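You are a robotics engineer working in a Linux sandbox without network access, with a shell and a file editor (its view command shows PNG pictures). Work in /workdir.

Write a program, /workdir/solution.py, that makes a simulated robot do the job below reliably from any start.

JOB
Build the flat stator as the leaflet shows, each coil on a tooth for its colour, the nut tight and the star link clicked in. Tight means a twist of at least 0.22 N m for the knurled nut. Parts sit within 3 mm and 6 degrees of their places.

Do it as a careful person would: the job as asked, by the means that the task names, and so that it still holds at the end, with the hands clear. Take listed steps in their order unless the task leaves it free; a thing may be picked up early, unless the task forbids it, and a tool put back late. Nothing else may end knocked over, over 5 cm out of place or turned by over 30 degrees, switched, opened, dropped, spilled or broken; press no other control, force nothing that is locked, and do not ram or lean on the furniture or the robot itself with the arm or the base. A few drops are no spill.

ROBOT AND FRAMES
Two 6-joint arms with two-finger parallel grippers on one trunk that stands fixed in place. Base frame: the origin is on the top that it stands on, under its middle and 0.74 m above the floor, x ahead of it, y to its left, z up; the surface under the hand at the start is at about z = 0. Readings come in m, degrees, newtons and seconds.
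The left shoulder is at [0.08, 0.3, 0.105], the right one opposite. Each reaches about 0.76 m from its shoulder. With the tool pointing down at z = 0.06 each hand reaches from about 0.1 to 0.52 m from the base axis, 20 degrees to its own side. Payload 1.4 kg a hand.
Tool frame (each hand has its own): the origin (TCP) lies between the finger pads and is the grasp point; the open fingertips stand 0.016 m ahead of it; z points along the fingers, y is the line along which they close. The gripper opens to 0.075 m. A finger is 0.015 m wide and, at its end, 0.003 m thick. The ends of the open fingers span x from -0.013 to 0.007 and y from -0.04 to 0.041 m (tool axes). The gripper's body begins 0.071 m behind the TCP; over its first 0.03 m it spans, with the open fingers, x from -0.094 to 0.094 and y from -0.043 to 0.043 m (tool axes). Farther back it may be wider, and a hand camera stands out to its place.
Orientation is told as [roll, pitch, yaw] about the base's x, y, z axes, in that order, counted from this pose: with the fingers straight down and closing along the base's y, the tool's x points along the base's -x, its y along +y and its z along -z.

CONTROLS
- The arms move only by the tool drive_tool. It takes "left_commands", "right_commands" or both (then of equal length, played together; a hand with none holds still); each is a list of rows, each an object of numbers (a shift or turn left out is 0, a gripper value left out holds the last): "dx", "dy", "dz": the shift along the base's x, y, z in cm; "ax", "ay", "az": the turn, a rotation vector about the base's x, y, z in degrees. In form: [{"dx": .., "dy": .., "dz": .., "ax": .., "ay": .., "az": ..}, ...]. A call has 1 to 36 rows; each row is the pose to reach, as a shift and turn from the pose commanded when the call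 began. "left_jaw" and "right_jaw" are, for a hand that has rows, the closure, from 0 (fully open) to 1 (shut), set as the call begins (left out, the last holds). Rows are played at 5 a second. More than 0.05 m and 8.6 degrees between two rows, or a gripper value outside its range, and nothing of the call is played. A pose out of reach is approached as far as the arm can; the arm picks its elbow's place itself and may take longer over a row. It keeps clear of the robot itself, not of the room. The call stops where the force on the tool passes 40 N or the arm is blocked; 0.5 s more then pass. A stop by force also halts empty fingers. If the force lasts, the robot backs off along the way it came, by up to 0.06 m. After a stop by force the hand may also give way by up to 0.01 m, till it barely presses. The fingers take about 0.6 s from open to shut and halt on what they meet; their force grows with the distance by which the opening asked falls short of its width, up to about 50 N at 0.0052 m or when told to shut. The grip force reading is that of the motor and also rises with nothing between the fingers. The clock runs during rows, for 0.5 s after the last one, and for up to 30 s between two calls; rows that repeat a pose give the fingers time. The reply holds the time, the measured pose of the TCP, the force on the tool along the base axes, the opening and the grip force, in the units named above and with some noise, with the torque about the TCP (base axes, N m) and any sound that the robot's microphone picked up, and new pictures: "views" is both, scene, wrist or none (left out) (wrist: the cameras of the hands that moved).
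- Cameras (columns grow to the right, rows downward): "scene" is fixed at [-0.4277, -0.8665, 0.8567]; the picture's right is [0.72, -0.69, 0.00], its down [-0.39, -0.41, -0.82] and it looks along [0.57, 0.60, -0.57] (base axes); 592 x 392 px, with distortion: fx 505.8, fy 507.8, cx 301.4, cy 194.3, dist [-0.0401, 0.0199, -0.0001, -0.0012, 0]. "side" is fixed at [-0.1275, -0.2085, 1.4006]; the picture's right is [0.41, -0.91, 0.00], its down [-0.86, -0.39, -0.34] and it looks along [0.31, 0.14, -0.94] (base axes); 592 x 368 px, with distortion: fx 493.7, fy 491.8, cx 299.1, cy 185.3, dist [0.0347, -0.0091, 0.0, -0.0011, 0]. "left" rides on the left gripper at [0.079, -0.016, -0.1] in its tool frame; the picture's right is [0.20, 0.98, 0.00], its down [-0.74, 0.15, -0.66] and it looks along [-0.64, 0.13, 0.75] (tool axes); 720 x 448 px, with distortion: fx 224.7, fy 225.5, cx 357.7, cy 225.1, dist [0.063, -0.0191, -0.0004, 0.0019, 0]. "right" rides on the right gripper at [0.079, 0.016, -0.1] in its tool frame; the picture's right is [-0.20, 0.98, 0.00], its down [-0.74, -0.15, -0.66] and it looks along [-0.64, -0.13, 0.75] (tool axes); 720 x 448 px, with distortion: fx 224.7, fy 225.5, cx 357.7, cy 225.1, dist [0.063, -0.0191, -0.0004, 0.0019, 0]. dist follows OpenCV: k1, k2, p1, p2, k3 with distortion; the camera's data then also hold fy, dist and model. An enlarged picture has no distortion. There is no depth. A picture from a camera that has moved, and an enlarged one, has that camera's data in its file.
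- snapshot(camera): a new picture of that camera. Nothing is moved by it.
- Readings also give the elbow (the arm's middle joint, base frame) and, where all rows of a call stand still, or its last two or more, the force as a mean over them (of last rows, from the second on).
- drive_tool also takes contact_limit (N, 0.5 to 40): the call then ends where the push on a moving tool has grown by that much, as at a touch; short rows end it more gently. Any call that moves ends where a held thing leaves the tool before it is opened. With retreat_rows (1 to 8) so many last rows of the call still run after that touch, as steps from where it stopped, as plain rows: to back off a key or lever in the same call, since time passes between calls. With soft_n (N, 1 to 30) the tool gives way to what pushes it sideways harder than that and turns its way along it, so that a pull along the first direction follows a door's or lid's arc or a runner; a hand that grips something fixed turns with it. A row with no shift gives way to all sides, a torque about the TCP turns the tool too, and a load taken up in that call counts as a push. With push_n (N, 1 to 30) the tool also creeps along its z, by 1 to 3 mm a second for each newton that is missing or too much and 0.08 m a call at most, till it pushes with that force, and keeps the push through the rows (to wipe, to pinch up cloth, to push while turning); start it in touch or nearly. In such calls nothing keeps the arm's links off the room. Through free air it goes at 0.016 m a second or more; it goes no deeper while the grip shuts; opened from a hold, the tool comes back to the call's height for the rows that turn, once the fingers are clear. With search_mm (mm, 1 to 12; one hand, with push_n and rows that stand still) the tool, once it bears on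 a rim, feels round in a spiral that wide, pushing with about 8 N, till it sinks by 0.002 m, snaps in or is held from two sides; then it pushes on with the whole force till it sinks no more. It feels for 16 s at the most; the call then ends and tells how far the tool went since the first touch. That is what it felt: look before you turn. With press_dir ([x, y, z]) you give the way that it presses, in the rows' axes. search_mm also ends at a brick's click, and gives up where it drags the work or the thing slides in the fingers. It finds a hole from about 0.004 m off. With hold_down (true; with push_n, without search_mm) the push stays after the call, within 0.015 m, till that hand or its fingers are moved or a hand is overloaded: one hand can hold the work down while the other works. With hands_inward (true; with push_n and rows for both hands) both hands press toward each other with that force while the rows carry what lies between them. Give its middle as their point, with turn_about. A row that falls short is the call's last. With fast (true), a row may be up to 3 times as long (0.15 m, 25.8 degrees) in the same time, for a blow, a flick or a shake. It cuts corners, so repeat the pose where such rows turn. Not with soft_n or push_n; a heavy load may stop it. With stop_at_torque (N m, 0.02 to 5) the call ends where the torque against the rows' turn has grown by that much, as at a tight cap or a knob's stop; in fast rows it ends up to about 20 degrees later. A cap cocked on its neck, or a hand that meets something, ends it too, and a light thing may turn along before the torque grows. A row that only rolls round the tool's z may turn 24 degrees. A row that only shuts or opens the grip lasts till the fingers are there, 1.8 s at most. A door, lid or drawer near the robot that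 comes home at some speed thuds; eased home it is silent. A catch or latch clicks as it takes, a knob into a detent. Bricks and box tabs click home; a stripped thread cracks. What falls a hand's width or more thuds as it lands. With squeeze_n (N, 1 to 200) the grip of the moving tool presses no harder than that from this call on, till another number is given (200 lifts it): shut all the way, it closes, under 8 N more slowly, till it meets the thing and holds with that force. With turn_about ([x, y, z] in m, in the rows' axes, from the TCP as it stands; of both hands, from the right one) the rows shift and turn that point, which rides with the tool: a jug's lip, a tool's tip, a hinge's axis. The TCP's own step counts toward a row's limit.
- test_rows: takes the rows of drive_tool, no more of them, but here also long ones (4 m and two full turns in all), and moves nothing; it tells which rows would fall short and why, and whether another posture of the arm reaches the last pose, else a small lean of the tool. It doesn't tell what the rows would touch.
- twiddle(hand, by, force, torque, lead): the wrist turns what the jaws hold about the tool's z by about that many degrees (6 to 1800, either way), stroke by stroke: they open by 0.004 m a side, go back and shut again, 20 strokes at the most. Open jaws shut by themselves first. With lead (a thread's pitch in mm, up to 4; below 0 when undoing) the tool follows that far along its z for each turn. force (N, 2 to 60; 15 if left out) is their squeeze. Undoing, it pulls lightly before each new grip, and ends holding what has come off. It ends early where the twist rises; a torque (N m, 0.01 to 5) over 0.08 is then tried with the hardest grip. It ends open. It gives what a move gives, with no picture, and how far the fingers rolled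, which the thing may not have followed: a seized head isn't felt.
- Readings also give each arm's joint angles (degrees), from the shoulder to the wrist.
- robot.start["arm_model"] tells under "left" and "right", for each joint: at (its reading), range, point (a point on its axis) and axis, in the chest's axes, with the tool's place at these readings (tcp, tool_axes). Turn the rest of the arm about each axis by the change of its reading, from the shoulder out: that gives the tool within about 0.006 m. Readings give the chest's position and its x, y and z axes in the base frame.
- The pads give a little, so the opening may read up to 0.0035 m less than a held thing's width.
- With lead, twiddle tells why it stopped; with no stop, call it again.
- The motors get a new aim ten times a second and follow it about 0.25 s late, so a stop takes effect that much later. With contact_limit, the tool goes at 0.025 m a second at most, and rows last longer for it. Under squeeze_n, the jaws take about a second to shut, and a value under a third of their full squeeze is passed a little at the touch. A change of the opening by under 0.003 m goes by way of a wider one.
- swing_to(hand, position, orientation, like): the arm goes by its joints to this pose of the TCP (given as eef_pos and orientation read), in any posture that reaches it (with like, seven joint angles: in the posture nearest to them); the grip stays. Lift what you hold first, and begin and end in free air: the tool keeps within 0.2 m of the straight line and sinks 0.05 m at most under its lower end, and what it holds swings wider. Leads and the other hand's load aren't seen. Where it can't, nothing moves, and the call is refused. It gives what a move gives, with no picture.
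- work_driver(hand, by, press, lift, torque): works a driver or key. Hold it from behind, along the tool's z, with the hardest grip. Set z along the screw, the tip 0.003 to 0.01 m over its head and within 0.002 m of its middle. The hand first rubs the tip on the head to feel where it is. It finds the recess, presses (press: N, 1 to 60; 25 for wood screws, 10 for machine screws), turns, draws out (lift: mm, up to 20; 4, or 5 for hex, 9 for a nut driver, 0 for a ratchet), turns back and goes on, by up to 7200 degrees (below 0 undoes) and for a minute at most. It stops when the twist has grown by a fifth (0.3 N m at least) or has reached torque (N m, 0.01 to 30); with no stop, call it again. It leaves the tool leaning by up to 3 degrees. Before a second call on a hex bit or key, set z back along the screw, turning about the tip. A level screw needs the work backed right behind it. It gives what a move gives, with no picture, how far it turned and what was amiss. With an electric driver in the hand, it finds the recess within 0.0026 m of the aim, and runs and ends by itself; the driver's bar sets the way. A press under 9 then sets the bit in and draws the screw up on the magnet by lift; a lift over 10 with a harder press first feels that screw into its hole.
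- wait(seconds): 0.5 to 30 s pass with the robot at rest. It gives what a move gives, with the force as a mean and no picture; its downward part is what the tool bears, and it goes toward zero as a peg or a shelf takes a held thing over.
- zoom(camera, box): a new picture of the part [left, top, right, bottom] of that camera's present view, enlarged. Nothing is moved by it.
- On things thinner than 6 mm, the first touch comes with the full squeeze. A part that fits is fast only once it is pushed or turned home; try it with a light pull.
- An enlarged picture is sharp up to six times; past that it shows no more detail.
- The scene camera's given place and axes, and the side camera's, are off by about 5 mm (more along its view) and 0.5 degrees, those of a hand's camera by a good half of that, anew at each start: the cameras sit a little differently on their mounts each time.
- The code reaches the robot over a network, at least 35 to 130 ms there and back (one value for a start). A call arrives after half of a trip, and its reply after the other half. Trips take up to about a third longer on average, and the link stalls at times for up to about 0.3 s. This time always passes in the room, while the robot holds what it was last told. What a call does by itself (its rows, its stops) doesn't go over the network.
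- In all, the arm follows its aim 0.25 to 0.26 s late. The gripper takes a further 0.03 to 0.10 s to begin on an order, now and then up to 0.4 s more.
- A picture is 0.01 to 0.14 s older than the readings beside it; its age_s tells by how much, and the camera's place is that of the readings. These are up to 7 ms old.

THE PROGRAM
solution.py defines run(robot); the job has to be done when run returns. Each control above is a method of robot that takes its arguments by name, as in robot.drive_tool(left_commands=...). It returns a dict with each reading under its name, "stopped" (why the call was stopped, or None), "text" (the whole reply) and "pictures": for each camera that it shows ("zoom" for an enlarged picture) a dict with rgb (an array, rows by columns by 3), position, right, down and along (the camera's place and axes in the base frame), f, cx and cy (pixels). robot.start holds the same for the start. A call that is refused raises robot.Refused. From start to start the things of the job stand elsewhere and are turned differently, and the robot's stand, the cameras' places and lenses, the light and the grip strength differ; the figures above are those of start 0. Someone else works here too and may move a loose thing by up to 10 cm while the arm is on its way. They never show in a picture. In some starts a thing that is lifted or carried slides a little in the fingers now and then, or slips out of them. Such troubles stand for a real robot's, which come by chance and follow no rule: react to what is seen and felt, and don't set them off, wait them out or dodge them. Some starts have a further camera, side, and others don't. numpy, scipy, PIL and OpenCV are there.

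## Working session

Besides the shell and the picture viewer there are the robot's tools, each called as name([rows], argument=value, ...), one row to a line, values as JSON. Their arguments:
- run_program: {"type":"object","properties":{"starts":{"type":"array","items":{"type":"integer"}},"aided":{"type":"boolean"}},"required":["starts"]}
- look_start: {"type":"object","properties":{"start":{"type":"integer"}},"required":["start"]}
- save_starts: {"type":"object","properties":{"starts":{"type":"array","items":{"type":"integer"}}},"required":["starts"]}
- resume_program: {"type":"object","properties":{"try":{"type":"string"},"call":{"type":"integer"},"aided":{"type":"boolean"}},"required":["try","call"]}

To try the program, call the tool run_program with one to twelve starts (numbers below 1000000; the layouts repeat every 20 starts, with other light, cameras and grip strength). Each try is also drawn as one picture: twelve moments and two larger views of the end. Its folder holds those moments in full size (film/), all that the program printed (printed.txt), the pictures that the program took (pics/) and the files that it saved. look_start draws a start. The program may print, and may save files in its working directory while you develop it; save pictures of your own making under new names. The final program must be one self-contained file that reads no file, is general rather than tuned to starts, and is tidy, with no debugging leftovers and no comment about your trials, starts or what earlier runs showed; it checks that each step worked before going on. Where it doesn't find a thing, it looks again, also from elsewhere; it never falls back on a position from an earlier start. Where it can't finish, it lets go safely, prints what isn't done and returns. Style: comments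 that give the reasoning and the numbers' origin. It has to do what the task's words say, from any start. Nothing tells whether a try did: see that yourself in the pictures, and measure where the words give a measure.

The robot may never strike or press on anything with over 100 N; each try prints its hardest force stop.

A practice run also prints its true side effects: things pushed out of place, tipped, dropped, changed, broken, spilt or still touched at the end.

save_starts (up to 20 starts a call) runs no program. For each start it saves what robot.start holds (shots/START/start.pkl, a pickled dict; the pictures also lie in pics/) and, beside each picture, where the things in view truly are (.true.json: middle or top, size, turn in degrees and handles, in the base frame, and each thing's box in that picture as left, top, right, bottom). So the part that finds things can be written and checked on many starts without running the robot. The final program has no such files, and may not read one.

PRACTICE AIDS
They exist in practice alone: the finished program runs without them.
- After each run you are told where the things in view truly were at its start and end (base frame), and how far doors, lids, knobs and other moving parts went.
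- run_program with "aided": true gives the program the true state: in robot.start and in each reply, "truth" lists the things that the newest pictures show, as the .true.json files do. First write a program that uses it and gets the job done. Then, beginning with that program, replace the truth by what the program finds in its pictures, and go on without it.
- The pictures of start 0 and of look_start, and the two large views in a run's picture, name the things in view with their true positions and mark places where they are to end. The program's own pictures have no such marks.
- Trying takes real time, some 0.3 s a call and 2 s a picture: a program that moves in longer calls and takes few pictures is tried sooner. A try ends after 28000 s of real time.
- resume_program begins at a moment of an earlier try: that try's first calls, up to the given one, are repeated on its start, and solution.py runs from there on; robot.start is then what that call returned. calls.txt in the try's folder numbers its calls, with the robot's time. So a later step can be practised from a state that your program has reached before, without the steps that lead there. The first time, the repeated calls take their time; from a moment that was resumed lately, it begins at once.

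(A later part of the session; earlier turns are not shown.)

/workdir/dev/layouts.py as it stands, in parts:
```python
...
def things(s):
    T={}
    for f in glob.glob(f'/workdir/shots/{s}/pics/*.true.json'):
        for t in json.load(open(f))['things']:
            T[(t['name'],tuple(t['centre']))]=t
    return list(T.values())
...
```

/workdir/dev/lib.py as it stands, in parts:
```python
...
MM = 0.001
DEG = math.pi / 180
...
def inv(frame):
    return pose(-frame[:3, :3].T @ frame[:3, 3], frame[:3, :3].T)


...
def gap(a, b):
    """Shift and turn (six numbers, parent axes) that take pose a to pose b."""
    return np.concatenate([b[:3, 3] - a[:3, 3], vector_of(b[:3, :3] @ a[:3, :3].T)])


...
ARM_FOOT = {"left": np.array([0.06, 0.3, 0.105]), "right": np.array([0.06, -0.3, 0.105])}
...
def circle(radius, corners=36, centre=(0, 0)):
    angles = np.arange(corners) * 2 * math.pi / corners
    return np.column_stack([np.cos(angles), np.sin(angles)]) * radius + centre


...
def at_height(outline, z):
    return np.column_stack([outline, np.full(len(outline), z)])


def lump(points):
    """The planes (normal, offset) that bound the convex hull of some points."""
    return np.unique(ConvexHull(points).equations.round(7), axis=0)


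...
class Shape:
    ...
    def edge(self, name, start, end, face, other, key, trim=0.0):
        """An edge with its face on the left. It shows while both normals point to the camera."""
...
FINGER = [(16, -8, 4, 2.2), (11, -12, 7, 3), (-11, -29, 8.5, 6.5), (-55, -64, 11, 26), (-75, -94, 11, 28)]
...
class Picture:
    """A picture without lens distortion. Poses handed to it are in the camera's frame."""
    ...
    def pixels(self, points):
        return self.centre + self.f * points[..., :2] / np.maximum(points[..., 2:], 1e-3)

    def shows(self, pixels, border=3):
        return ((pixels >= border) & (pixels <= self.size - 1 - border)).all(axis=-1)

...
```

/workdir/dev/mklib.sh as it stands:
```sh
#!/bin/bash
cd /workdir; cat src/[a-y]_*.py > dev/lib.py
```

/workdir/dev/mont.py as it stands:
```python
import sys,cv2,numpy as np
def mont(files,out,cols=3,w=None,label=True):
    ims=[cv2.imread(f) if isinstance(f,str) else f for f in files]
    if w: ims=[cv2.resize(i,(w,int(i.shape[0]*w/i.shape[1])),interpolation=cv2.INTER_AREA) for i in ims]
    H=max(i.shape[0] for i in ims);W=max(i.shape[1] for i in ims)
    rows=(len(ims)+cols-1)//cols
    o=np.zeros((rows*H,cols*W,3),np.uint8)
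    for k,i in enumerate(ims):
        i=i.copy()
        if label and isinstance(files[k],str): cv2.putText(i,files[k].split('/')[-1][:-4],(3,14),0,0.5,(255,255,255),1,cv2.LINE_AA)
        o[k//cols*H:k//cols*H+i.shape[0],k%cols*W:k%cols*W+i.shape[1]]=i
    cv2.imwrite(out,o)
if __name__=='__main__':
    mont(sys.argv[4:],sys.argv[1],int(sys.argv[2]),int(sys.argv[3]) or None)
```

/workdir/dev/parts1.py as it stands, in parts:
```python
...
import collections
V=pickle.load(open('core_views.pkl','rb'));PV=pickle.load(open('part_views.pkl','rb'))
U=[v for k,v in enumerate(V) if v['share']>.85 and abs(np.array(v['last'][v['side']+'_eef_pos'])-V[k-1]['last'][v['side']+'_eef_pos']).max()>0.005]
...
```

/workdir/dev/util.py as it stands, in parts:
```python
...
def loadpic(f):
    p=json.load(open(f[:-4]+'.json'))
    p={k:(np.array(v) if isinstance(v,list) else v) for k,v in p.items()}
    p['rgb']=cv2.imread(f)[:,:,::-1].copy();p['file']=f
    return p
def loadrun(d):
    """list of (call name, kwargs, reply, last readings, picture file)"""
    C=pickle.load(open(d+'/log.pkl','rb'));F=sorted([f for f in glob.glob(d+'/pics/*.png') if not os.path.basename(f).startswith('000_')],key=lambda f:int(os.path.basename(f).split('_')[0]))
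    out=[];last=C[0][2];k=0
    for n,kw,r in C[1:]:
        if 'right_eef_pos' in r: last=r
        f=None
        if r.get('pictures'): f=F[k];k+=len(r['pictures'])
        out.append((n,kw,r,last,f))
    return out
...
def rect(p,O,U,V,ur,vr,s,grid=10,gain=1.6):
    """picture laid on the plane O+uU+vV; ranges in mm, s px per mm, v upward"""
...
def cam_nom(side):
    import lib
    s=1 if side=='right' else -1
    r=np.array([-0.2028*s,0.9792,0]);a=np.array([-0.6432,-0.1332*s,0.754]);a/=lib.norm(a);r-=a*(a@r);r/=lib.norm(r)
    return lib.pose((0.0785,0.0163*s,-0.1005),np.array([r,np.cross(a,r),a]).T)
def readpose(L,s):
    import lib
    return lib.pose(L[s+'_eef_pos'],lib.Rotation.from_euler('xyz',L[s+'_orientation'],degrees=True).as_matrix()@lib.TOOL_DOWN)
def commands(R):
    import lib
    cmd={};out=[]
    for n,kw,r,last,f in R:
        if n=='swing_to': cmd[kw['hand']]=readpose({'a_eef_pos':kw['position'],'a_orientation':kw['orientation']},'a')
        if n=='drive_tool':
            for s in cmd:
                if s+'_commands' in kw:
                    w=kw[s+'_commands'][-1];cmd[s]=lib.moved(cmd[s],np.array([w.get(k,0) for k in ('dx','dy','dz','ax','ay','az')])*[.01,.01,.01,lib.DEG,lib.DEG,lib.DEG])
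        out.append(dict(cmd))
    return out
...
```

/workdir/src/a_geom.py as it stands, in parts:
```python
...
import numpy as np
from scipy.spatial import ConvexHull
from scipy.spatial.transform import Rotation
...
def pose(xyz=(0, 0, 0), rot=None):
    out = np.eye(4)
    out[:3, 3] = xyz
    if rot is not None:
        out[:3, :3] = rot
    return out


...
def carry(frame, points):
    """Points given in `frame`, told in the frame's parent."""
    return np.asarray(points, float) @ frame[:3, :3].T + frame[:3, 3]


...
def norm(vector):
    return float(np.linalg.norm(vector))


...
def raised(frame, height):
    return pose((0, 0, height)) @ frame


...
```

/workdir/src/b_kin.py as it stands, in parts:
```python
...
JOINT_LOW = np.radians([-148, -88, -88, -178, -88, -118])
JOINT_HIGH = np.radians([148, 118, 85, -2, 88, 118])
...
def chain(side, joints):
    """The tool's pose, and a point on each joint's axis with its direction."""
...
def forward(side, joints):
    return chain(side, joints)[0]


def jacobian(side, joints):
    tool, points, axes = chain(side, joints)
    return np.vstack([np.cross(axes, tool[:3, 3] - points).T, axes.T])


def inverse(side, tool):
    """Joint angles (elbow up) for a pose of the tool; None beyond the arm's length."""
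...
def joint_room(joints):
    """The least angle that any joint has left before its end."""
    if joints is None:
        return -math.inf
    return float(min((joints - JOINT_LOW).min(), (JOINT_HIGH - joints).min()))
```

```bash
cd /workdir/dev; cat > t.py <<'E'
from util import *;from lib import *
R=loadrun('../runs/006_start22');C=commands(R);side='right';k=0
V={v['file']:v for v in pickle.load(open('core_views.pkl','rb'))}
for (n,kw,r,last,f),c in zip(R,C):
    if n=='drive_tool' and side+'_commands' in kw:
        k+=1
    if n=='zoom' and kw['camera']==side and 41<k<73:
        p=dict(r['pictures']['zoom']);p['rgb']=np.zeros((4,4,3),np.uint8);T=Picture(p).place@inv(cam_nom(side));Rd=readpose(last,side)
        W=inv(V[f]['pose'])@inv(cam_nom(side)) if f in V else T
        if k==42: c0,T0,W0=c[side],T@inv(Rd),W[:3,3]-Rd[:3,3]
        print('cmd',gap(c0,c[side])[:3]/MM,'read',gap(c0,Rd)/np.repeat([MM,DEG],3),'cam',gap(c0,inv(T0)@T)[:3]/MM,'vis',(W[:3,3]-W0-c0[:3,3])/MM,last[side+'_force'])
G=[]
for s in range(20):
    st=pickle.load(open(f'../shots/{s}/start.pkl','rb'))
    G.append([gap(cam_nom(side),inv(readpose(st,side))@Picture(st['pictures'][side]).place)/np.repeat([MM,DEG],3) for side in('left','right')])
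print(np.mean(G,0),np.std(G,0))
E
python3 t.py
```

```text
cmd [0. 0. 0.] read [-0.3  -0.3   0.7   0.2   0.25 -0.2 ] cam [-0.3 -0.3  0.7] vis [-0.3 -0.3  0.7] [-0.5, -1.1, 0.0]
cmd [1. 0. 0.] read [ 0.   -0.5   0.9   0.2   0.25 -0.2 ] cam [-0.07 -0.4   0.81] vis [-0.19 -0.21  0.79] [-1.7, -2.7, -1.8]
cmd [2. 0. 0.] read [ 1.   -0.5   0.3   0.2   0.25 -0.2 ] cam [ 0.94 -0.44  0.5 ] vis [0.43 0.47 0.7 ] [-3.7, -4.1, -1.6]
cmd [3. 0. 0.] read [ 2.   -0.3   0.5   0.26  0.12 -0.1 ] cam [ 2.   -0.02  0.56] vis [1.14 0.81 0.5 ] [-2.8, -3.8, -2.3]
cmd [4. 0. 0.] read [ 3.4   0.1   0.7   0.35  0.09 -0.1 ] cam [3.64 0.02 0.82] vis [2.5  1.25 0.81] [-2.3, -2.1, -0.6]
cmd [3. 0. 0.] read [3.   0.5  0.6  0.35 0.09 0.  ] cam [3.26 0.52 0.75] vis [2.5  1.21 0.82] [-0.2, -1.4, 0.7]
cmd [2. 0. 0.] read [ 1.8  -0.    0.2   0.29  0.21  0.  ] cam [ 1.96 -0.07  0.  ] vis [ 1.83  0.36 -0.1 ] [0.6, 2.1, 2.2]
cmd [1. 0. 0.] read [ 0.8  -0.8  -0.5   0.1   0.28  0.1 ] cam [ 0.98 -0.67 -0.65] vis [ 0.99 -0.7  -0.8 ] [2.5, 2.9, 0.5]
cmd [0. 0. 0.] read [ 0.   -0.2   0.1   0.1   0.28  0.3 ] cam [-0.17 -0.02 -0.21] vis [ 0.24 -0.16 -0.44] [1.8, 2.5, 1.6]
cmd [-1.  0.  0.] read [-1.5   0.4  -0.6   0.1   0.28  0.3 ] cam [-1.14  0.31 -0.83] vis [-0.87  0.02 -1.09] [3.2, 3.3, -0.1]
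cmd [0. 0. 0.] read [-0.9  -0.2  -0.4   0.1   0.28  0.3 ] cam [-0.89 -0.42 -0.39] vis [-0.97 -0.07 -0.75] [2.1, 2.0, 0.0]
cmd [0. 1. 0.] read [-0.9   0.3  -0.1   0.1   0.28  0.3 ] cam [-0.9   0.09 -0.22] vis [-0.74  0.22 -0.45] [-1.2, -0.6, -1.8]
cmd [0. 2. 0.] read [-0.4   1.3  -0.1   0.26  0.12  0.3 ] cam [-0.35  1.35  0.02] vis [0.05 1.24 0.05] [-1.0, -2.7, -0.2]
cmd [0. 3. 0.] read [-0.8   2.9   0.6   0.35  0.09  0.4 ] cam [-0.6   3.26  0.39] vis [-0.13  2.93  0.51] [-1.3, -2.5, -1.5]
cmd [0. 4. 0.] read [0.1  4.2  1.   0.44 0.05 0.4 ] cam [0.11 4.27 0.67] vis [0.73 4.19 0.75] [-1.6, -4.0, -1.9]
cmd [0. 3. 0.] read [0.1  4.2  1.1  0.44 0.05 0.4 ] cam [0.12 4.29 0.7 ] vis [0.71 4.23 0.76] [0.7, -1.5, -0.5]
cmd [0. 2. 0.] read [-0.3   2.6  -0.2   0.29  0.21  0.3 ] cam [-0.34  2.49 -0.52] vis [-0.33  2.94 -0.63] [1.3, 2.6, 1.1]
cmd [0. 1. 0.] read [-0.5   1.1  -0.8   0.1   0.28  0.2 ] cam [-0.23  0.95 -0.79] vis [-1.01  2.03 -1.21] [0.6, 1.8, -1.3]
cmd [0. 0. 0.] read [-0.8   0.2  -0.5   0.1   0.28  0.1 ] cam [-0.73  0.27 -0.43] vis [-1.69  1.13 -0.76] [2.9, 3.3, 1.0]
cmd [ 0. -1.  0.] read [-0.8   0.2  -0.5   0.1   0.28  0.1 ] cam [-0.73  0.16 -0.44] vis [-1.69  1.07 -0.75] [1.9, 3.2, 1.0]
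cmd [0. 0. 0.] read [-0.8   0.1  -0.5   0.1   0.28  0.1 ] cam [-0.73  0.15 -0.45] vis [-1.68  1.05 -0.75] [2.7, 3.2, -0.1]
cmd [0. 0. 1.] read [-0.8  -0.2   0.3   0.1   0.28  0.1 ] cam [-0.56  0.2   0.12] vis [-1.6   1.08 -0.32] [0.3, 0.6, -1.3]
cmd [0. 0. 2.] read [-0.2   0.6   1.3   0.26  0.12  0.1 ] cam [-0.18  0.58  1.22] vis [-0.94  1.7   0.85] [-1.4, -0.9, -2.3]
cmd [0. 0. 3.] read [-0.7   0.4   1.9   0.2   0.25  0.2 ] cam [-0.66  0.59  1.69] vis [-1.19  1.4   1.3 ] [0.4, 0.9, -1.5]
cmd [0. 0. 4.] read [0.   0.7  3.1  0.35 0.09 0.1 ] cam [-0.01  0.74  2.85] vis [-0.72  1.96  2.67] [-1.4, -1.0, -1.4]
cmd [0. 0. 3.] read [0.1  0.7  3.2  0.35 0.09 0.1 ] cam [0.01 0.75 2.97] vis [-0.67  1.99  2.72] [-0.6, -0.9, -1.5]
cmd [0. 0. 2.] read [-0.7   0.5   2.    0.2   0.25  0.1 ] cam [-0.63  0.34  1.73] vis [-1.27  1.04  1.78] [0.7, 2.3, 1.3]
cmd [0. 0. 1.] read [-0.6  -0.3   0.8   0.1   0.28  0.1 ] cam [-0.65 -0.12  1.01] vis [-1.54  0.68  0.85] [1.4, 1.7, 0.6]
cmd [0. 0. 0.] read [-0.5   0.5   0.6   0.2   0.25  0.2 ] cam [-0.62  0.44  0.63] vis [-1.25  1.    0.57] [0.2, 1.0, 0.9]
cmd [ 0.  0. -1.] read [-0.5  -0.3  -0.2   0.1   0.28  0.1 ] cam [-0.43 -0.22 -0.28] vis [-1.54  0.62 -0.34] [1.5, 1.3, 1.7]
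cmd [0. 0. 0.] read [-0.6  -0.3  -0.2   0.1   0.28  0.1 ] cam [-0.53 -0.32 -0.39] vis [-1.55  0.59 -0.37] [0.4, 2.1, 0.5]
[[-0.02 -0.11  0.01  0.01  0.01 -0.02]
 [-0.15 -0.16 -0.84 -0.01  0.02 -0.  ]] [[0.44 0.6  0.14 0.07 0.07 0.05]
 [0.5  0.66 0.27 0.08 0.07 0.06]]
```

```bash
cd /workdir/dev; python3 mont.py m.png 2 720 ../runs/006_start2/pics/009_zoom.png ../runs/006_start2/pics/010_zoom.png ../runs/006_start10/pics/010_zoom.png ../shots/19/pics/000_scene.png
```

```text
(no output)
```

View /workdir/dev/m.png

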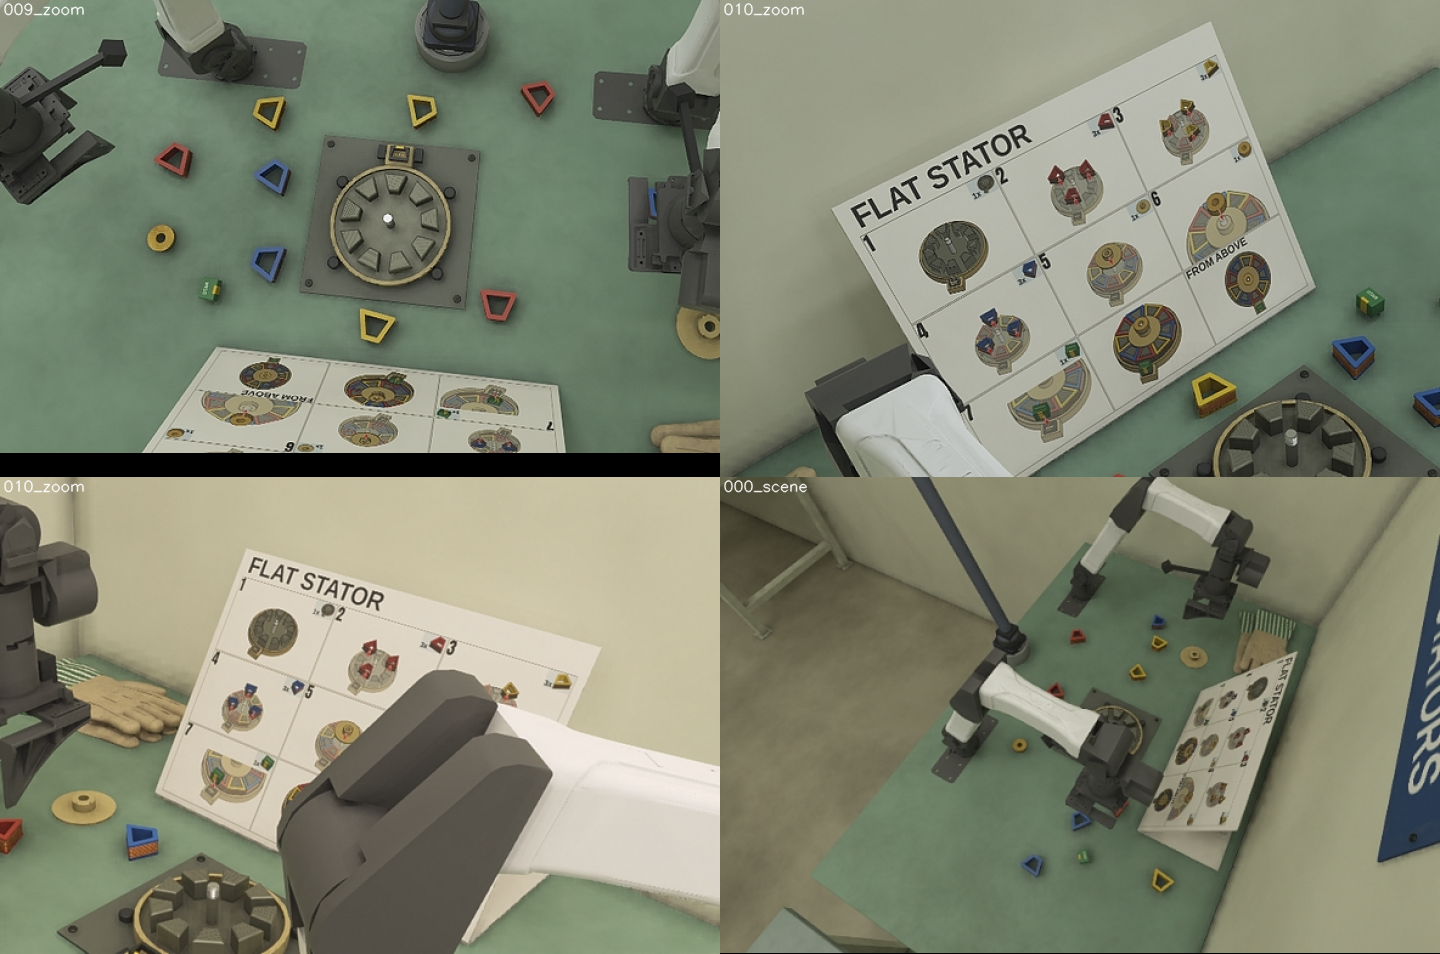

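```bash
cd /workdir/dev; cat > t.py <<'E'
from util import *;from lib import *;from layouts import things
p=loadpic('../runs/006_start2/pics/010_zoom.png')
def ray(p,u,v): return p['along']+p['right']*(u-p['cx'])/p['f']+p['down']*(v-p['cy'])/p['f']
def hit(p,u,v,z): d=ray(p,u,v);return p['position']+d*(z-p['position'][2])/d[2]
print(hit(p,112,207,.265)/MM,hit(p,490,22,.265)/MM,hit(p,595,288,.003)/MM)
ims=[]
for s in (0,1,2,8,19,13):
    T={t['name']:t for t in things(s)};c=np.array(T['stator core']['centre']);c[2]=0
    p=loadpic(f'../shots/{s}/pics/000_side.png');P=Picture(p);p['rgb']=P.rgb.astype(np.uint8)
    ims.append(rect(p,c,[0,-1,0],[1,0,0],(-750,750),(-500,500),0.33,100,1.2))
mont(ims,'m.png',3)
E
python3 t.py
```

```text
[516.02 185.28 265.  ] [ 493.21 -316.85  265.  ] [ 258.84 -278.36    3.  ]
```

View /workdir/dev/m.png

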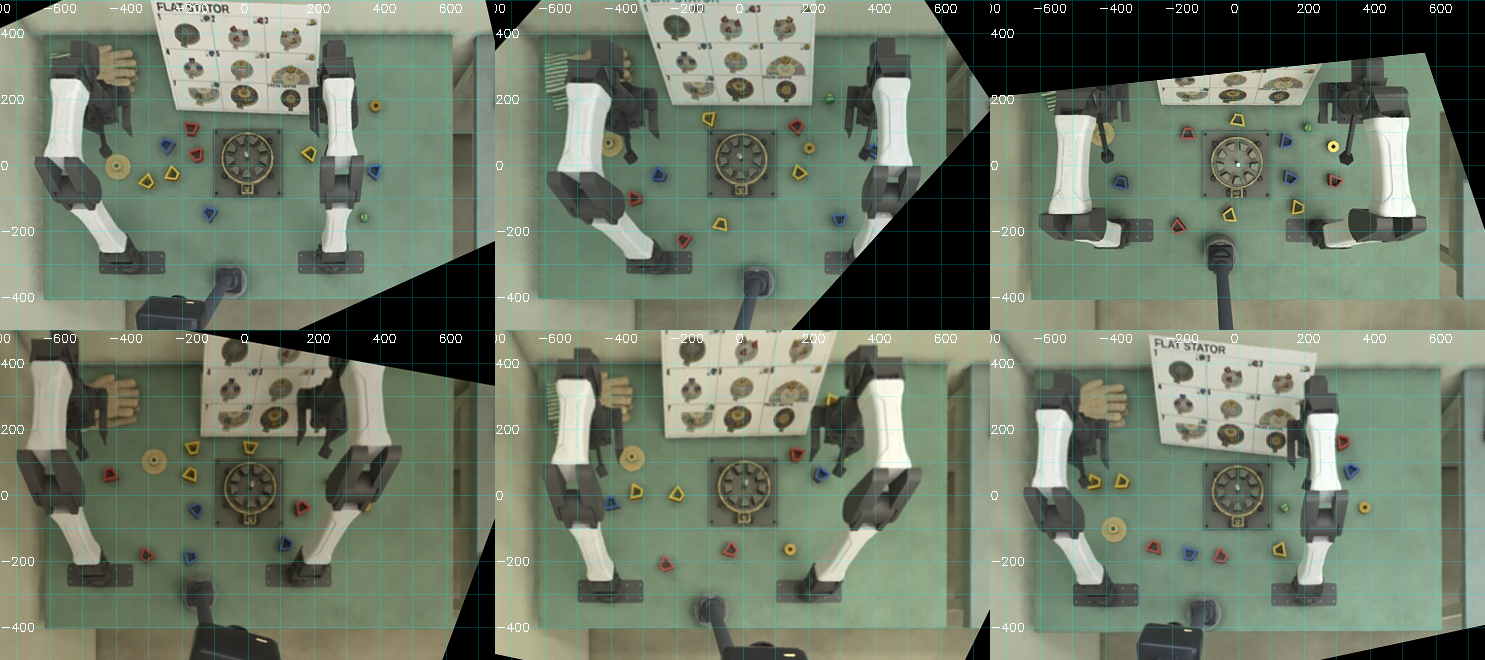

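```bash
cd /workdir/dev; cat cal2.py; cat > t.py <<'E'
from util import *;from lib import *
p=loadpic('../runs/006_start2/pics/010_zoom.png');k=p['rgb'].shape[1]/720
def ray(p,u,v): return p['along']+p['right']*(u*k-p['cx'])/p['f']+p['down']*(v*k-p['cy'])/p['f']
def hit(p,u,v,z): d=ray(p,u,v);return p['position']+d*(z-p['position'][2])/d[2]
print(hit(p,112,207,.265)/MM,hit(p,490,22,.265)/MM,hit(p,595,288,.003)/MM)
E
python3 t.py; python3 cal2.py | cut -c1-200
```

```text
from util import *;from lib import *
from scipy.optimize import least_squares
V=pickle.load(open('core_views.pkl','rb'))
pan=[];RES=[]
for run in ['006_start2','006_start22','006_start10']:
  CM=commands(loadrun('../runs/'+run))
  for side in ('left','right'):
    U=[v for v in V if v['run']==run and v['side']==side and v['share']>.8]
    Q=np.array([inverse(side,readpose(v['last'],side)) for v in U]);QC=np.array([inverse(side,CM[v['i']][side]) for v in U])
    def grav(q):
        T,p,a=chain(side,q);ms=[(1,(p[1]+p[2])/2,1.2),(2,(p[2]+p[3])/2,0.9),(3,p[4]-a[4]*0.04,0.45),(4,p[5]+a[5]*0.02,0.4),(5,p[5]+a[5]*0.08,0.6)]
        return np.array([sum(np.cross(c-p[j],[0,0,-9.81*m])@a[j] for k,c,m in ms if k>=j) for j in range(6)])
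    G=np.array([grav(q) for q in Q]);E=QC-Q;SG=np.tanh(E/(.1*DEG))
    def true(p,v): return v['W']@flat(p[12],p[13],0,p[14])@inv(v['pose'])@inv(moved(cam_nom(side),p[6:12]))
    def res(p): return np.array([gap(forward(side,q+p[:6]+p[15:21]*s+p[21:27]*g),true(p,v))*[1e3,1e3,1e3,57.3,57.3,57.3] for v,q,s,g in zip(U[:36],Q,SG,G)])
    sg=np.r_[[3*DEG]*6,[3*MM]*3,[.3*DEG]*3,1*MM,1*MM,.1*DEG,[.3*DEG]*6,[.3*DEG]*6]
    r=least_squares(lambda p:np.r_[(res(p)*[3,3,3,15,15,15]).ravel(),p/sg],np.zeros(27),x_scale=sg);p=r.x
    print(run,side,'dq',p[:6]/DEG,'cam',p[6:9]/MM,p[9:12]/DEG,'W',p[12:14]/MM,'\n   lash',p[15:21]/DEG,'flex',p[21:]/DEG,'res',res(p).std(0),'\n   lag',np.abs(E[:36]).mean(0)/DEG,E[:36].mean(0)/DEG)
    QT=np.array([inverse(side,true(p,v)) for v in U]);RES.append((Q,QT,G,E))
    if run=='006_start2' and side=='right':
        for j in range(6): pan.append((f'j{j+1} cmd(blue) read(red) true',[(np.arange(31),(X[36:,j]-X0[36,j])/DEG,1) for X,X0 in ((QC,Q),(Q,Q),(QT,QT))]))
for j in range(6): pan.append((f'j{j+1} true-read vs '+('lag' if j in(0,5) else 'grav'),[((E[:36,j]/DEG if j in (0,5) else G[:36,j]),(lambda d:d-d.mean())((QT-Q)[:36,j]/DEG)) for Q,QT,G,E in RES]))
plot(pan,'m.png')
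[580.85 170.59 265.  ] [ 573.81 -246.88  265.  ] [ 424.78 -247.02    3.  ]
006_start2 left dq [ 0.38 -0.66 -0.54  1.2  -0.71 -3.19] cam [ 2.11 -3.78 -1.58] [0.13 0.27 0.  ] W [-4.22  0.09] 
   lash [-0.01 -0.08 -0.06 -0.02 -0.02 -0.04] flex [-0.    0.09  0.25  0.64  0.78  0.  ] res [0.62 0.58 0.71 0.11 0.07 0.14] 
   lag [0.09 0.24 0.34 0.3  0.21 0.3 ] [-0.04  0.09 -0.2   0.09 -0.01 -0.04]
006_start2 right dq [-0.24  0.02  0.16  0.82  0.04 -0.23] cam [-3.87 -1.27  3.72] [0.05 0.07 0.  ] W [-3.72 -0.69] 
   lash [-0.03 -0.01 -0.01  0.01 -0.08 -0.03] flex [-0.   -0.01  0.01  0.89  0.74  0.  ] res [0.56 0.39 0.29 0.06 0.07 0.11] 
   lag [0.09 0.14 0.19 0.19 0.3  0.32] [-0.01  0.02  0.01 -0.06  0.02 -0.04]
006_start22 left dq [ 0.39 -0.52 -0.94  1.35 -0.74 -2.79] cam [3.15 1.6  1.23] [ 0.06 -0.04 -0.11] W [-3.84 -0.18] 
   lash [-0.03 -0.06 -0.05 -0.05  0.   -0.02] flex [0.   0.09 0.29 0.5  1.02 0.  ] res [0.73 0.54 0.77 0.11 0.08 0.14] 
   lag [0.08 0.21 0.27 0.24 0.23 0.31] [ 0.01  0.05 -0.14  0.06 -0.    0.01]
006_start22 right dq [-0.24  0.03 -0.45  0.93  0.04 -0.29] cam [-1.99  1.9   0.41] [-0.01  0.02 -0.06] W [-3.5 -0.4] 
   lash [-0.04  0.   -0.   -0.03 -0.08 -0.03] flex [-0.    0.    0.1   0.75  0.83  0.  ] res [0.55 0.42 0.34 0.06 0.07 0.11] 
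   lag [0.07 0.14 0.15 0.23 0.27 0.28] [ 0.   -0.    0.04 -0.05  0.03  0.  ]
006_start10 left dq [ 0.6  -0.15 -1.97 -0.26  1.42 -0.27] cam [ 1.1  -1.21  1.7 ] [0.03 0.02 0.02] W [ 3.37 -1.18] 
   lash [-0.06 -0.04 -0.02 -0.02 -0.08 -0.05] flex [-0.    0.04  0.35  0.3   0.71  0.  ] res [0.54 0.49 0.73 0.08 0.07 0.12] 
   lag [0.13 0.28 0.35 0.27 0.27 0.29] [ 0.02 -0.01 -0.03  0.04  0.   -0.01]
006_start10 right dq [ 0.17  0.83 -1.33  0.66  3.11  0.11] cam [1.32 0.32 0.91] [ 0.04  0.11 -0.  ] W [-1.2  -4.32] 
   lash [-0.04  0.01  0.05  0.02 -0.05 -0.06] flex [ 0.   -0.05  0.33  0.18  0.44  0.  ] res [0.6  0.6  1.33 0.09 0.08 0.14] 
   lag [0.12 0.36 0.51 0.33 0.29 0.3 ] [ 0.05 -0.    0.01 -0.04 -0.05 -0.  ]
```

```bash
cd /workdir
cat > src/e_room.py <<'E'


# ------------------------------------------------------------ keeping clear
# The arm is a cloud of balls (x, y, z, radius), the room a list of convex lumps.

HUB = np.radians([0, 3, 8, -11, 0, 0])      # tool down, 0.24 m from the arm's foot and 0.14 m up


def beads(start, end, radius, count):
    return np.column_stack([np.linspace(start, end, count), np.full(count, radius)])


def rolled(frame, balls):
    return np.column_stack([carry(frame, balls[:, :3]), balls[:, 3]])


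@functools.lru_cache(maxsize=None)
def hand_balls(side, width_mm):
    """Fingers, rails, motor and the camera on its stalk, in the tool's frame."""
    balls, table = [], np.array(FINGER[::-1], float)
    for z in (15, 10, 3, -4, -11, -20, -31, -43, -55, -70):
        x0, x1, thick = (np.interp(z, table[:, 0], column) for column in table.T[1:])
        r, count = thick / 2, math.ceil((x1 - x0) / max(thick * 0.8, 7)) + 1
        for y in (width_mm / 2 + r, -width_mm / 2 - r):
            balls.append(beads([x0 + r, y, z], [x1 - r, y, z], r, count))
    balls += [beads([x, -30, -86], [x, 30, -86], 18, 4) for x in (-78, -52, -26, -2)]
    balls.append(beads([-44, 0, -110], [-44, 0, -175], 35, 3))
    eye = camera_mount(side)[:3, 3] / MM
    balls += [beads([-10, eye[1], -125], eye, 9, 6), beads(eye, eye + [12, 0, -14], 17, 2)]
    return np.vstack(balls) * MM


def arm_balls(side, joints, hand):
    """Balls of the hand with its wrist, of the forearm, and of the upper arm with its shoulder."""
    tool, points, axes = chain(side, joints)
    wrist = beads(points[4] - axes[4] * 0.035, points[4] - axes[4] * 0.065, 0.037, 2)
    shoulder = beads(points[1] - axes[1] * 0.018, points[1] + axes[1] * 0.018, 0.04, 2)
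    return (np.vstack([rolled(tool, hand), wrist]), beads(points[2], points[3], 0.05, 6),
            np.vstack([shoulder, beads(points[1], points[2], 0.035, 7)]))


def ball_gap(some, others):
    return float((cdist(some[:, :3], others[:, :3]) - some[:, 3:] - others[:, 3]).min())


def block(outline, z0, z1, margin=0.0):
    """An upright prism as a lump (sizes in mm), grown by a margin."""
    return lump(np.vstack([at_height(outline, z0), at_height(outline, z1)]) * MM) - [0, 0, 0, margin * MM]


class Space:
    """What one arm has to keep clear of."""

    def __init__(self, side, lumps, other_arm):
        self.side, self.other_arm = side, other_arm[other_arm[:, 3] > 0.005] + [0, 0, 0, 0.02]
        self.planes = np.vstack(lumps)
        self.firsts = np.cumsum([0] + [len(planes) for planes in lumps[:-1]])

    def distances(self, points):
        beyond = points @ self.planes[:, :3].T + self.planes[:, 3]
        return np.maximum.reduceat(beyond, self.firsts, axis=1).min(axis=1)

    def clearance(self, joints, hand):
        front, fore, upper = arm_balls(self.side, joints, hand)
        balls = np.vstack([front, fore, upper[5:]])
        return min(float((self.distances(balls[:, :3]) - balls[:, 3]).min()),
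                   ball_gap(front, upper), ball_gap(balls, self.other_arm))

    def passable(self, stops, hand):
        """A way must keep 15 mm clear, except that it may close in on tight ends at a slope of 1 in 8."""
        way = joint_steps(self.side, stops, 0.012, 6 * DEG)
        places = np.array([forward(self.side, joints)[:3, 3] for joints in way])
        need = np.full(len(way), 0.015)
        for end in (0, -1):
            ramp = np.linalg.norm(places - places[end], axis=1) / 8
            need = np.minimum(need, self.clearance(way[end], hand) - 0.002 + ramp)
        coarse_first = sorted(range(len(way)), key=lambda i: (i + 2) % 4)
        return all(self.clearance(way[i], hand) >= need[i] for i in coarse_first)

    def route(self, start, goal, hand):
        """The shortest clear way that draws back and up from both ends; else one by a random stop."""
        def retreats(joints):
            hub = np.concatenate([joints[:1], HUB[1:5], joints[5:]])
            above = [inverse(self.side, raised(forward(self.side, joints), up)) for up in (0.03, 0.06)]
            above = [stop for stop in above if joint_room(stop) > 4 * DEG]
            return ([[]] + [[stop] for stop in above] + [[stop, hub] for stop in above[:1]]
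                    + [[joints + share * (hub - joints)] for share in (0.3, 0.6, 1.0)])

        def length(stops):
            return np.linalg.norm(np.diff(stops, axis=0), axis=1).sum()

        outs, ins, dice = retreats(start), retreats(goal), np.random.default_rng(0)
        plain = [[start, *out, *back[::-1], goal] for out in outs for back in ins]
        middle = np.concatenate([(start[:1] + goal[:1]) / 2, HUB[1:]])
        strays = np.clip(middle + dice.normal(size=(200, 6)) * np.radians([25, 25, 20, 25, 15, 50]),
                         JOINT_LOW + 5 * DEG, JOINT_HIGH - 5 * DEG)
        detours = [[start, *outs[dice.integers(len(outs))], stray, *ins[dice.integers(len(ins))][::-1], goal]
                   for stray in strays]
        ways = sorted(plain, key=length) + sorted(detours, key=length)
        return next((stops for stops in ways if self.passable(stops, hand)), None)
E
cat >> src/b_kin.py <<'E'


def joint_steps(side, stops, shift, turn):
    """Postures along straight lines between the stops, at most this shift and turn of the tool apart."""
    way = [stops[0]]
    for start, end in zip(stops, stops[1:]):
        rates = np.array([jacobian(side, joints) @ (end - start) for joints in np.linspace(start, end, 4)])
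        count = max(np.linalg.norm(rates[:, :3], axis=1).max() / shift,
                    np.linalg.norm(rates[:, 3:], axis=1).max() / turn)
        way.extend(np.linspace(start, end, int(count) + 2)[1:])
    return way


def camera_mount(side):
    """A hand's camera in its tool frame, as the robot's data give it."""
    s = 1 if side == "right" else -1
    right, along = np.array([-0.2028 * s, 0.9792, 0]), np.array([-0.6432, -0.1332 * s, 0.754])
    axes = Rotation.from_matrix(np.column_stack([right, np.cross(along, right), along]))
    return pose((0.0785, 0.0163 * s, -0.1005), axes.as_matrix())
E
sed -i 's/^from scipy.spatial import ConvexHull/from scipy.optimize import least_squares\nfrom scipy.spatial import ConvexHull\nfrom scipy.spatial.distance import cdist/' src/a_geom.py
dev/mklib.sh; cd dev; cat > t.py <<'E'
from util import *;from lib import *
OFF={'006_start2':{'left':[.38,-.66,-1.0,1.2,-.71,-3.19],'right':[-.24,.02,.16,.82,.04,-.23]},'006_start10':{'left':[.6,-.15,-.8,-.26,1.42,-.27],'right':[.17,.83,-.3,.66,3.11,.11]}}
ims=[]
for d in OFF:
  for n,kw,r,last,f in loadrun('../runs/'+d):
    if n=='zoom' and kw['camera'] in('scene','side'):
        pic=Picture(loadpic(f));im=np.clip(pic.rgb[:,:,::-1]*1.4,0,255).astype(np.uint8);cnt=0
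        for s in('left','right'):
            q=inverse(s,readpose(last,s))+np.radians(OFF[d][s])
            B=rolled(inv(pic.place),np.vstack(arm_balls(s,q,hand_balls(s,round(last[s+'_width']/MM)))))
            for b in B:
                if b[2]>.1 and (b[3]>.0085 or b[3]<.0013): cv2.circle(im,tuple(int(v) for v in pic.pixels(b[:3])),int(b[3]*pic.f/b[2]),(0,0,255),1,cv2.LINE_AA)
            cnt+=pic.shows(pic.pixels(B[:,:3])).sum()
        if cnt>130 and pic.f<1400: ims.append(im)
print(len(ims),len(B));mont(ims[:6],'m.png',3,520)
E
python3 t.py
```

```text
2 152
```

View /workdir/dev/m.png

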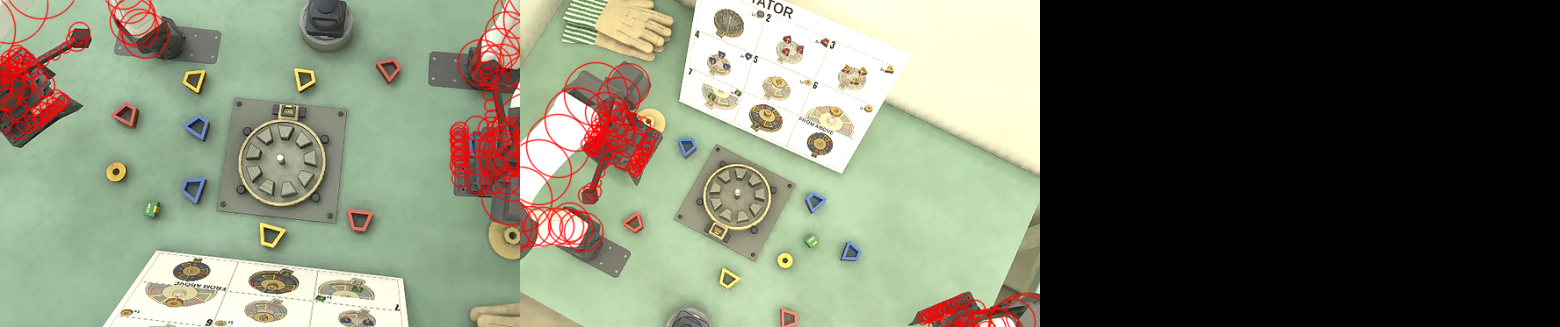

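```bash
cd /workdir/dev; cat > t.py <<'E'
from util import *;from lib import *
OFF={'006_start2':{'left':[.38,-.66,-1.0,1.2,-.71,-3.19],'right':[-.24,.02,.16,.82,.04,-.23]},'006_start10':{'left':[.6,-.15,-.8,-.26,1.42,-.27],'right':[.17,.83,-.3,.66,3.11,.11]}}
OFF['006_start22']=OFF['006_start2']
def show(f,last,d):
    pic=Picture(loadpic(f));im=np.clip(pic.rgb[:,:,::-1]*1.2,0,255).astype(np.uint8);m=np.zeros(im.shape[:2],np.uint8)
    for s in('left','right'):
        q=inverse(s,readpose(last,s))+np.radians(OFF[d][s])
        B=rolled(inv(pic.place),np.vstack(arm_balls(s,q,hand_balls(s,round(last[s+'_width']/MM)))))
        for b in B:
            if b[2]>.1: cv2.circle(m,tuple(int(v) for v in pic.pixels(b[:3])),int(b[3]*pic.f/b[2]),255,-1)
    cv2.drawContours(im,cv2.findContours(m,cv2.RETR_LIST,cv2.CHAIN_APPROX_NONE)[0],-1,(0,0,255),1);return im
ims=[]
for d in OFF:
  R=loadrun('../runs/'+d);Z=[(f,last) for n,kw,r,last,f in R if n=='zoom' and kw['camera']=='scene']
  ims+=[show(f,last,d) for f,last in Z[2:6:2]]
mont(ims[:6],'m.png',3,480)
E
python3 t.py
```

```text
Traceback (most recent call last):
  File "/workdir/dev/t.py", line 16, in <module>
    mont(ims[:6],'m.png',3,480)
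    ~~~~^^^^^^^^^^^^^^^^^^^^^^^
  File "/workdir/dev/mont.py", line 5, in mont
    H=max(i.shape[0] for i in ims);W=max(i.shape[1] for i in ims)
ValueError: max() iterable argument is empty
```

View /workdir/dev/m.png

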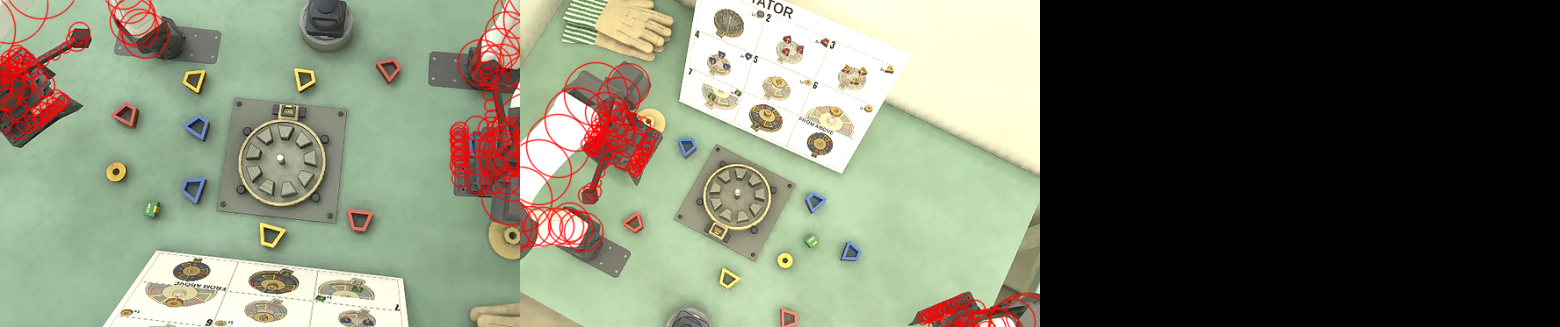

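```bash
cd /workdir/dev; cat > t.py <<'E'
from util import *;from lib import *
def show(f,last,k=2.4):
    pic=Picture(loadpic(f));im=cv2.resize(np.clip(pic.rgb[:,:,::-1]*1.2,0,255).astype(np.uint8),None,fx=k,fy=k,interpolation=cv2.INTER_CUBIC);m=np.zeros(im.shape[:2],np.uint8)
    for s in('left','right'):
        q=inverse(s,readpose(last,s))
        B=rolled(inv(pic.place),np.vstack([*arm_balls(s,q,hand_balls(s,round(last[s+'_width']/MM))),beads([*ARM_FOOT[s][:2],0.02],[*ARM_FOOT[s][:2],0.06],.045,2),beads([0,0,0],[0,0,0.06],.055,2),beads([0,0,0],[0,0,0.6],.025,30)]))
        for b in B:
            if b[2]>.1: cv2.circle(m,tuple(int(v*k) for v in pic.pixels(b[:3])),int(k*b[3]*pic.f/b[2]),255,-1)
    cv2.drawContours(im,cv2.findContours(m,cv2.RETR_LIST,cv2.CHAIN_APPROX_NONE)[0],-1,(0,0,255),1)
    u,v=(pic.pixels(carry(inv(pic.place),[.2,-.2,.18]))*k).astype(int);return im[max(0,v-290):v+270,max(0,u-350):u+350]
mont([show(f'../shots/{s}/pics/000_scene.png',pickle.load(open(f'../shots/{s}/start.pkl','rb'))) for s in (16,6)],'m.png',2)
E
python3 t.py
```

```text
(no output)
```

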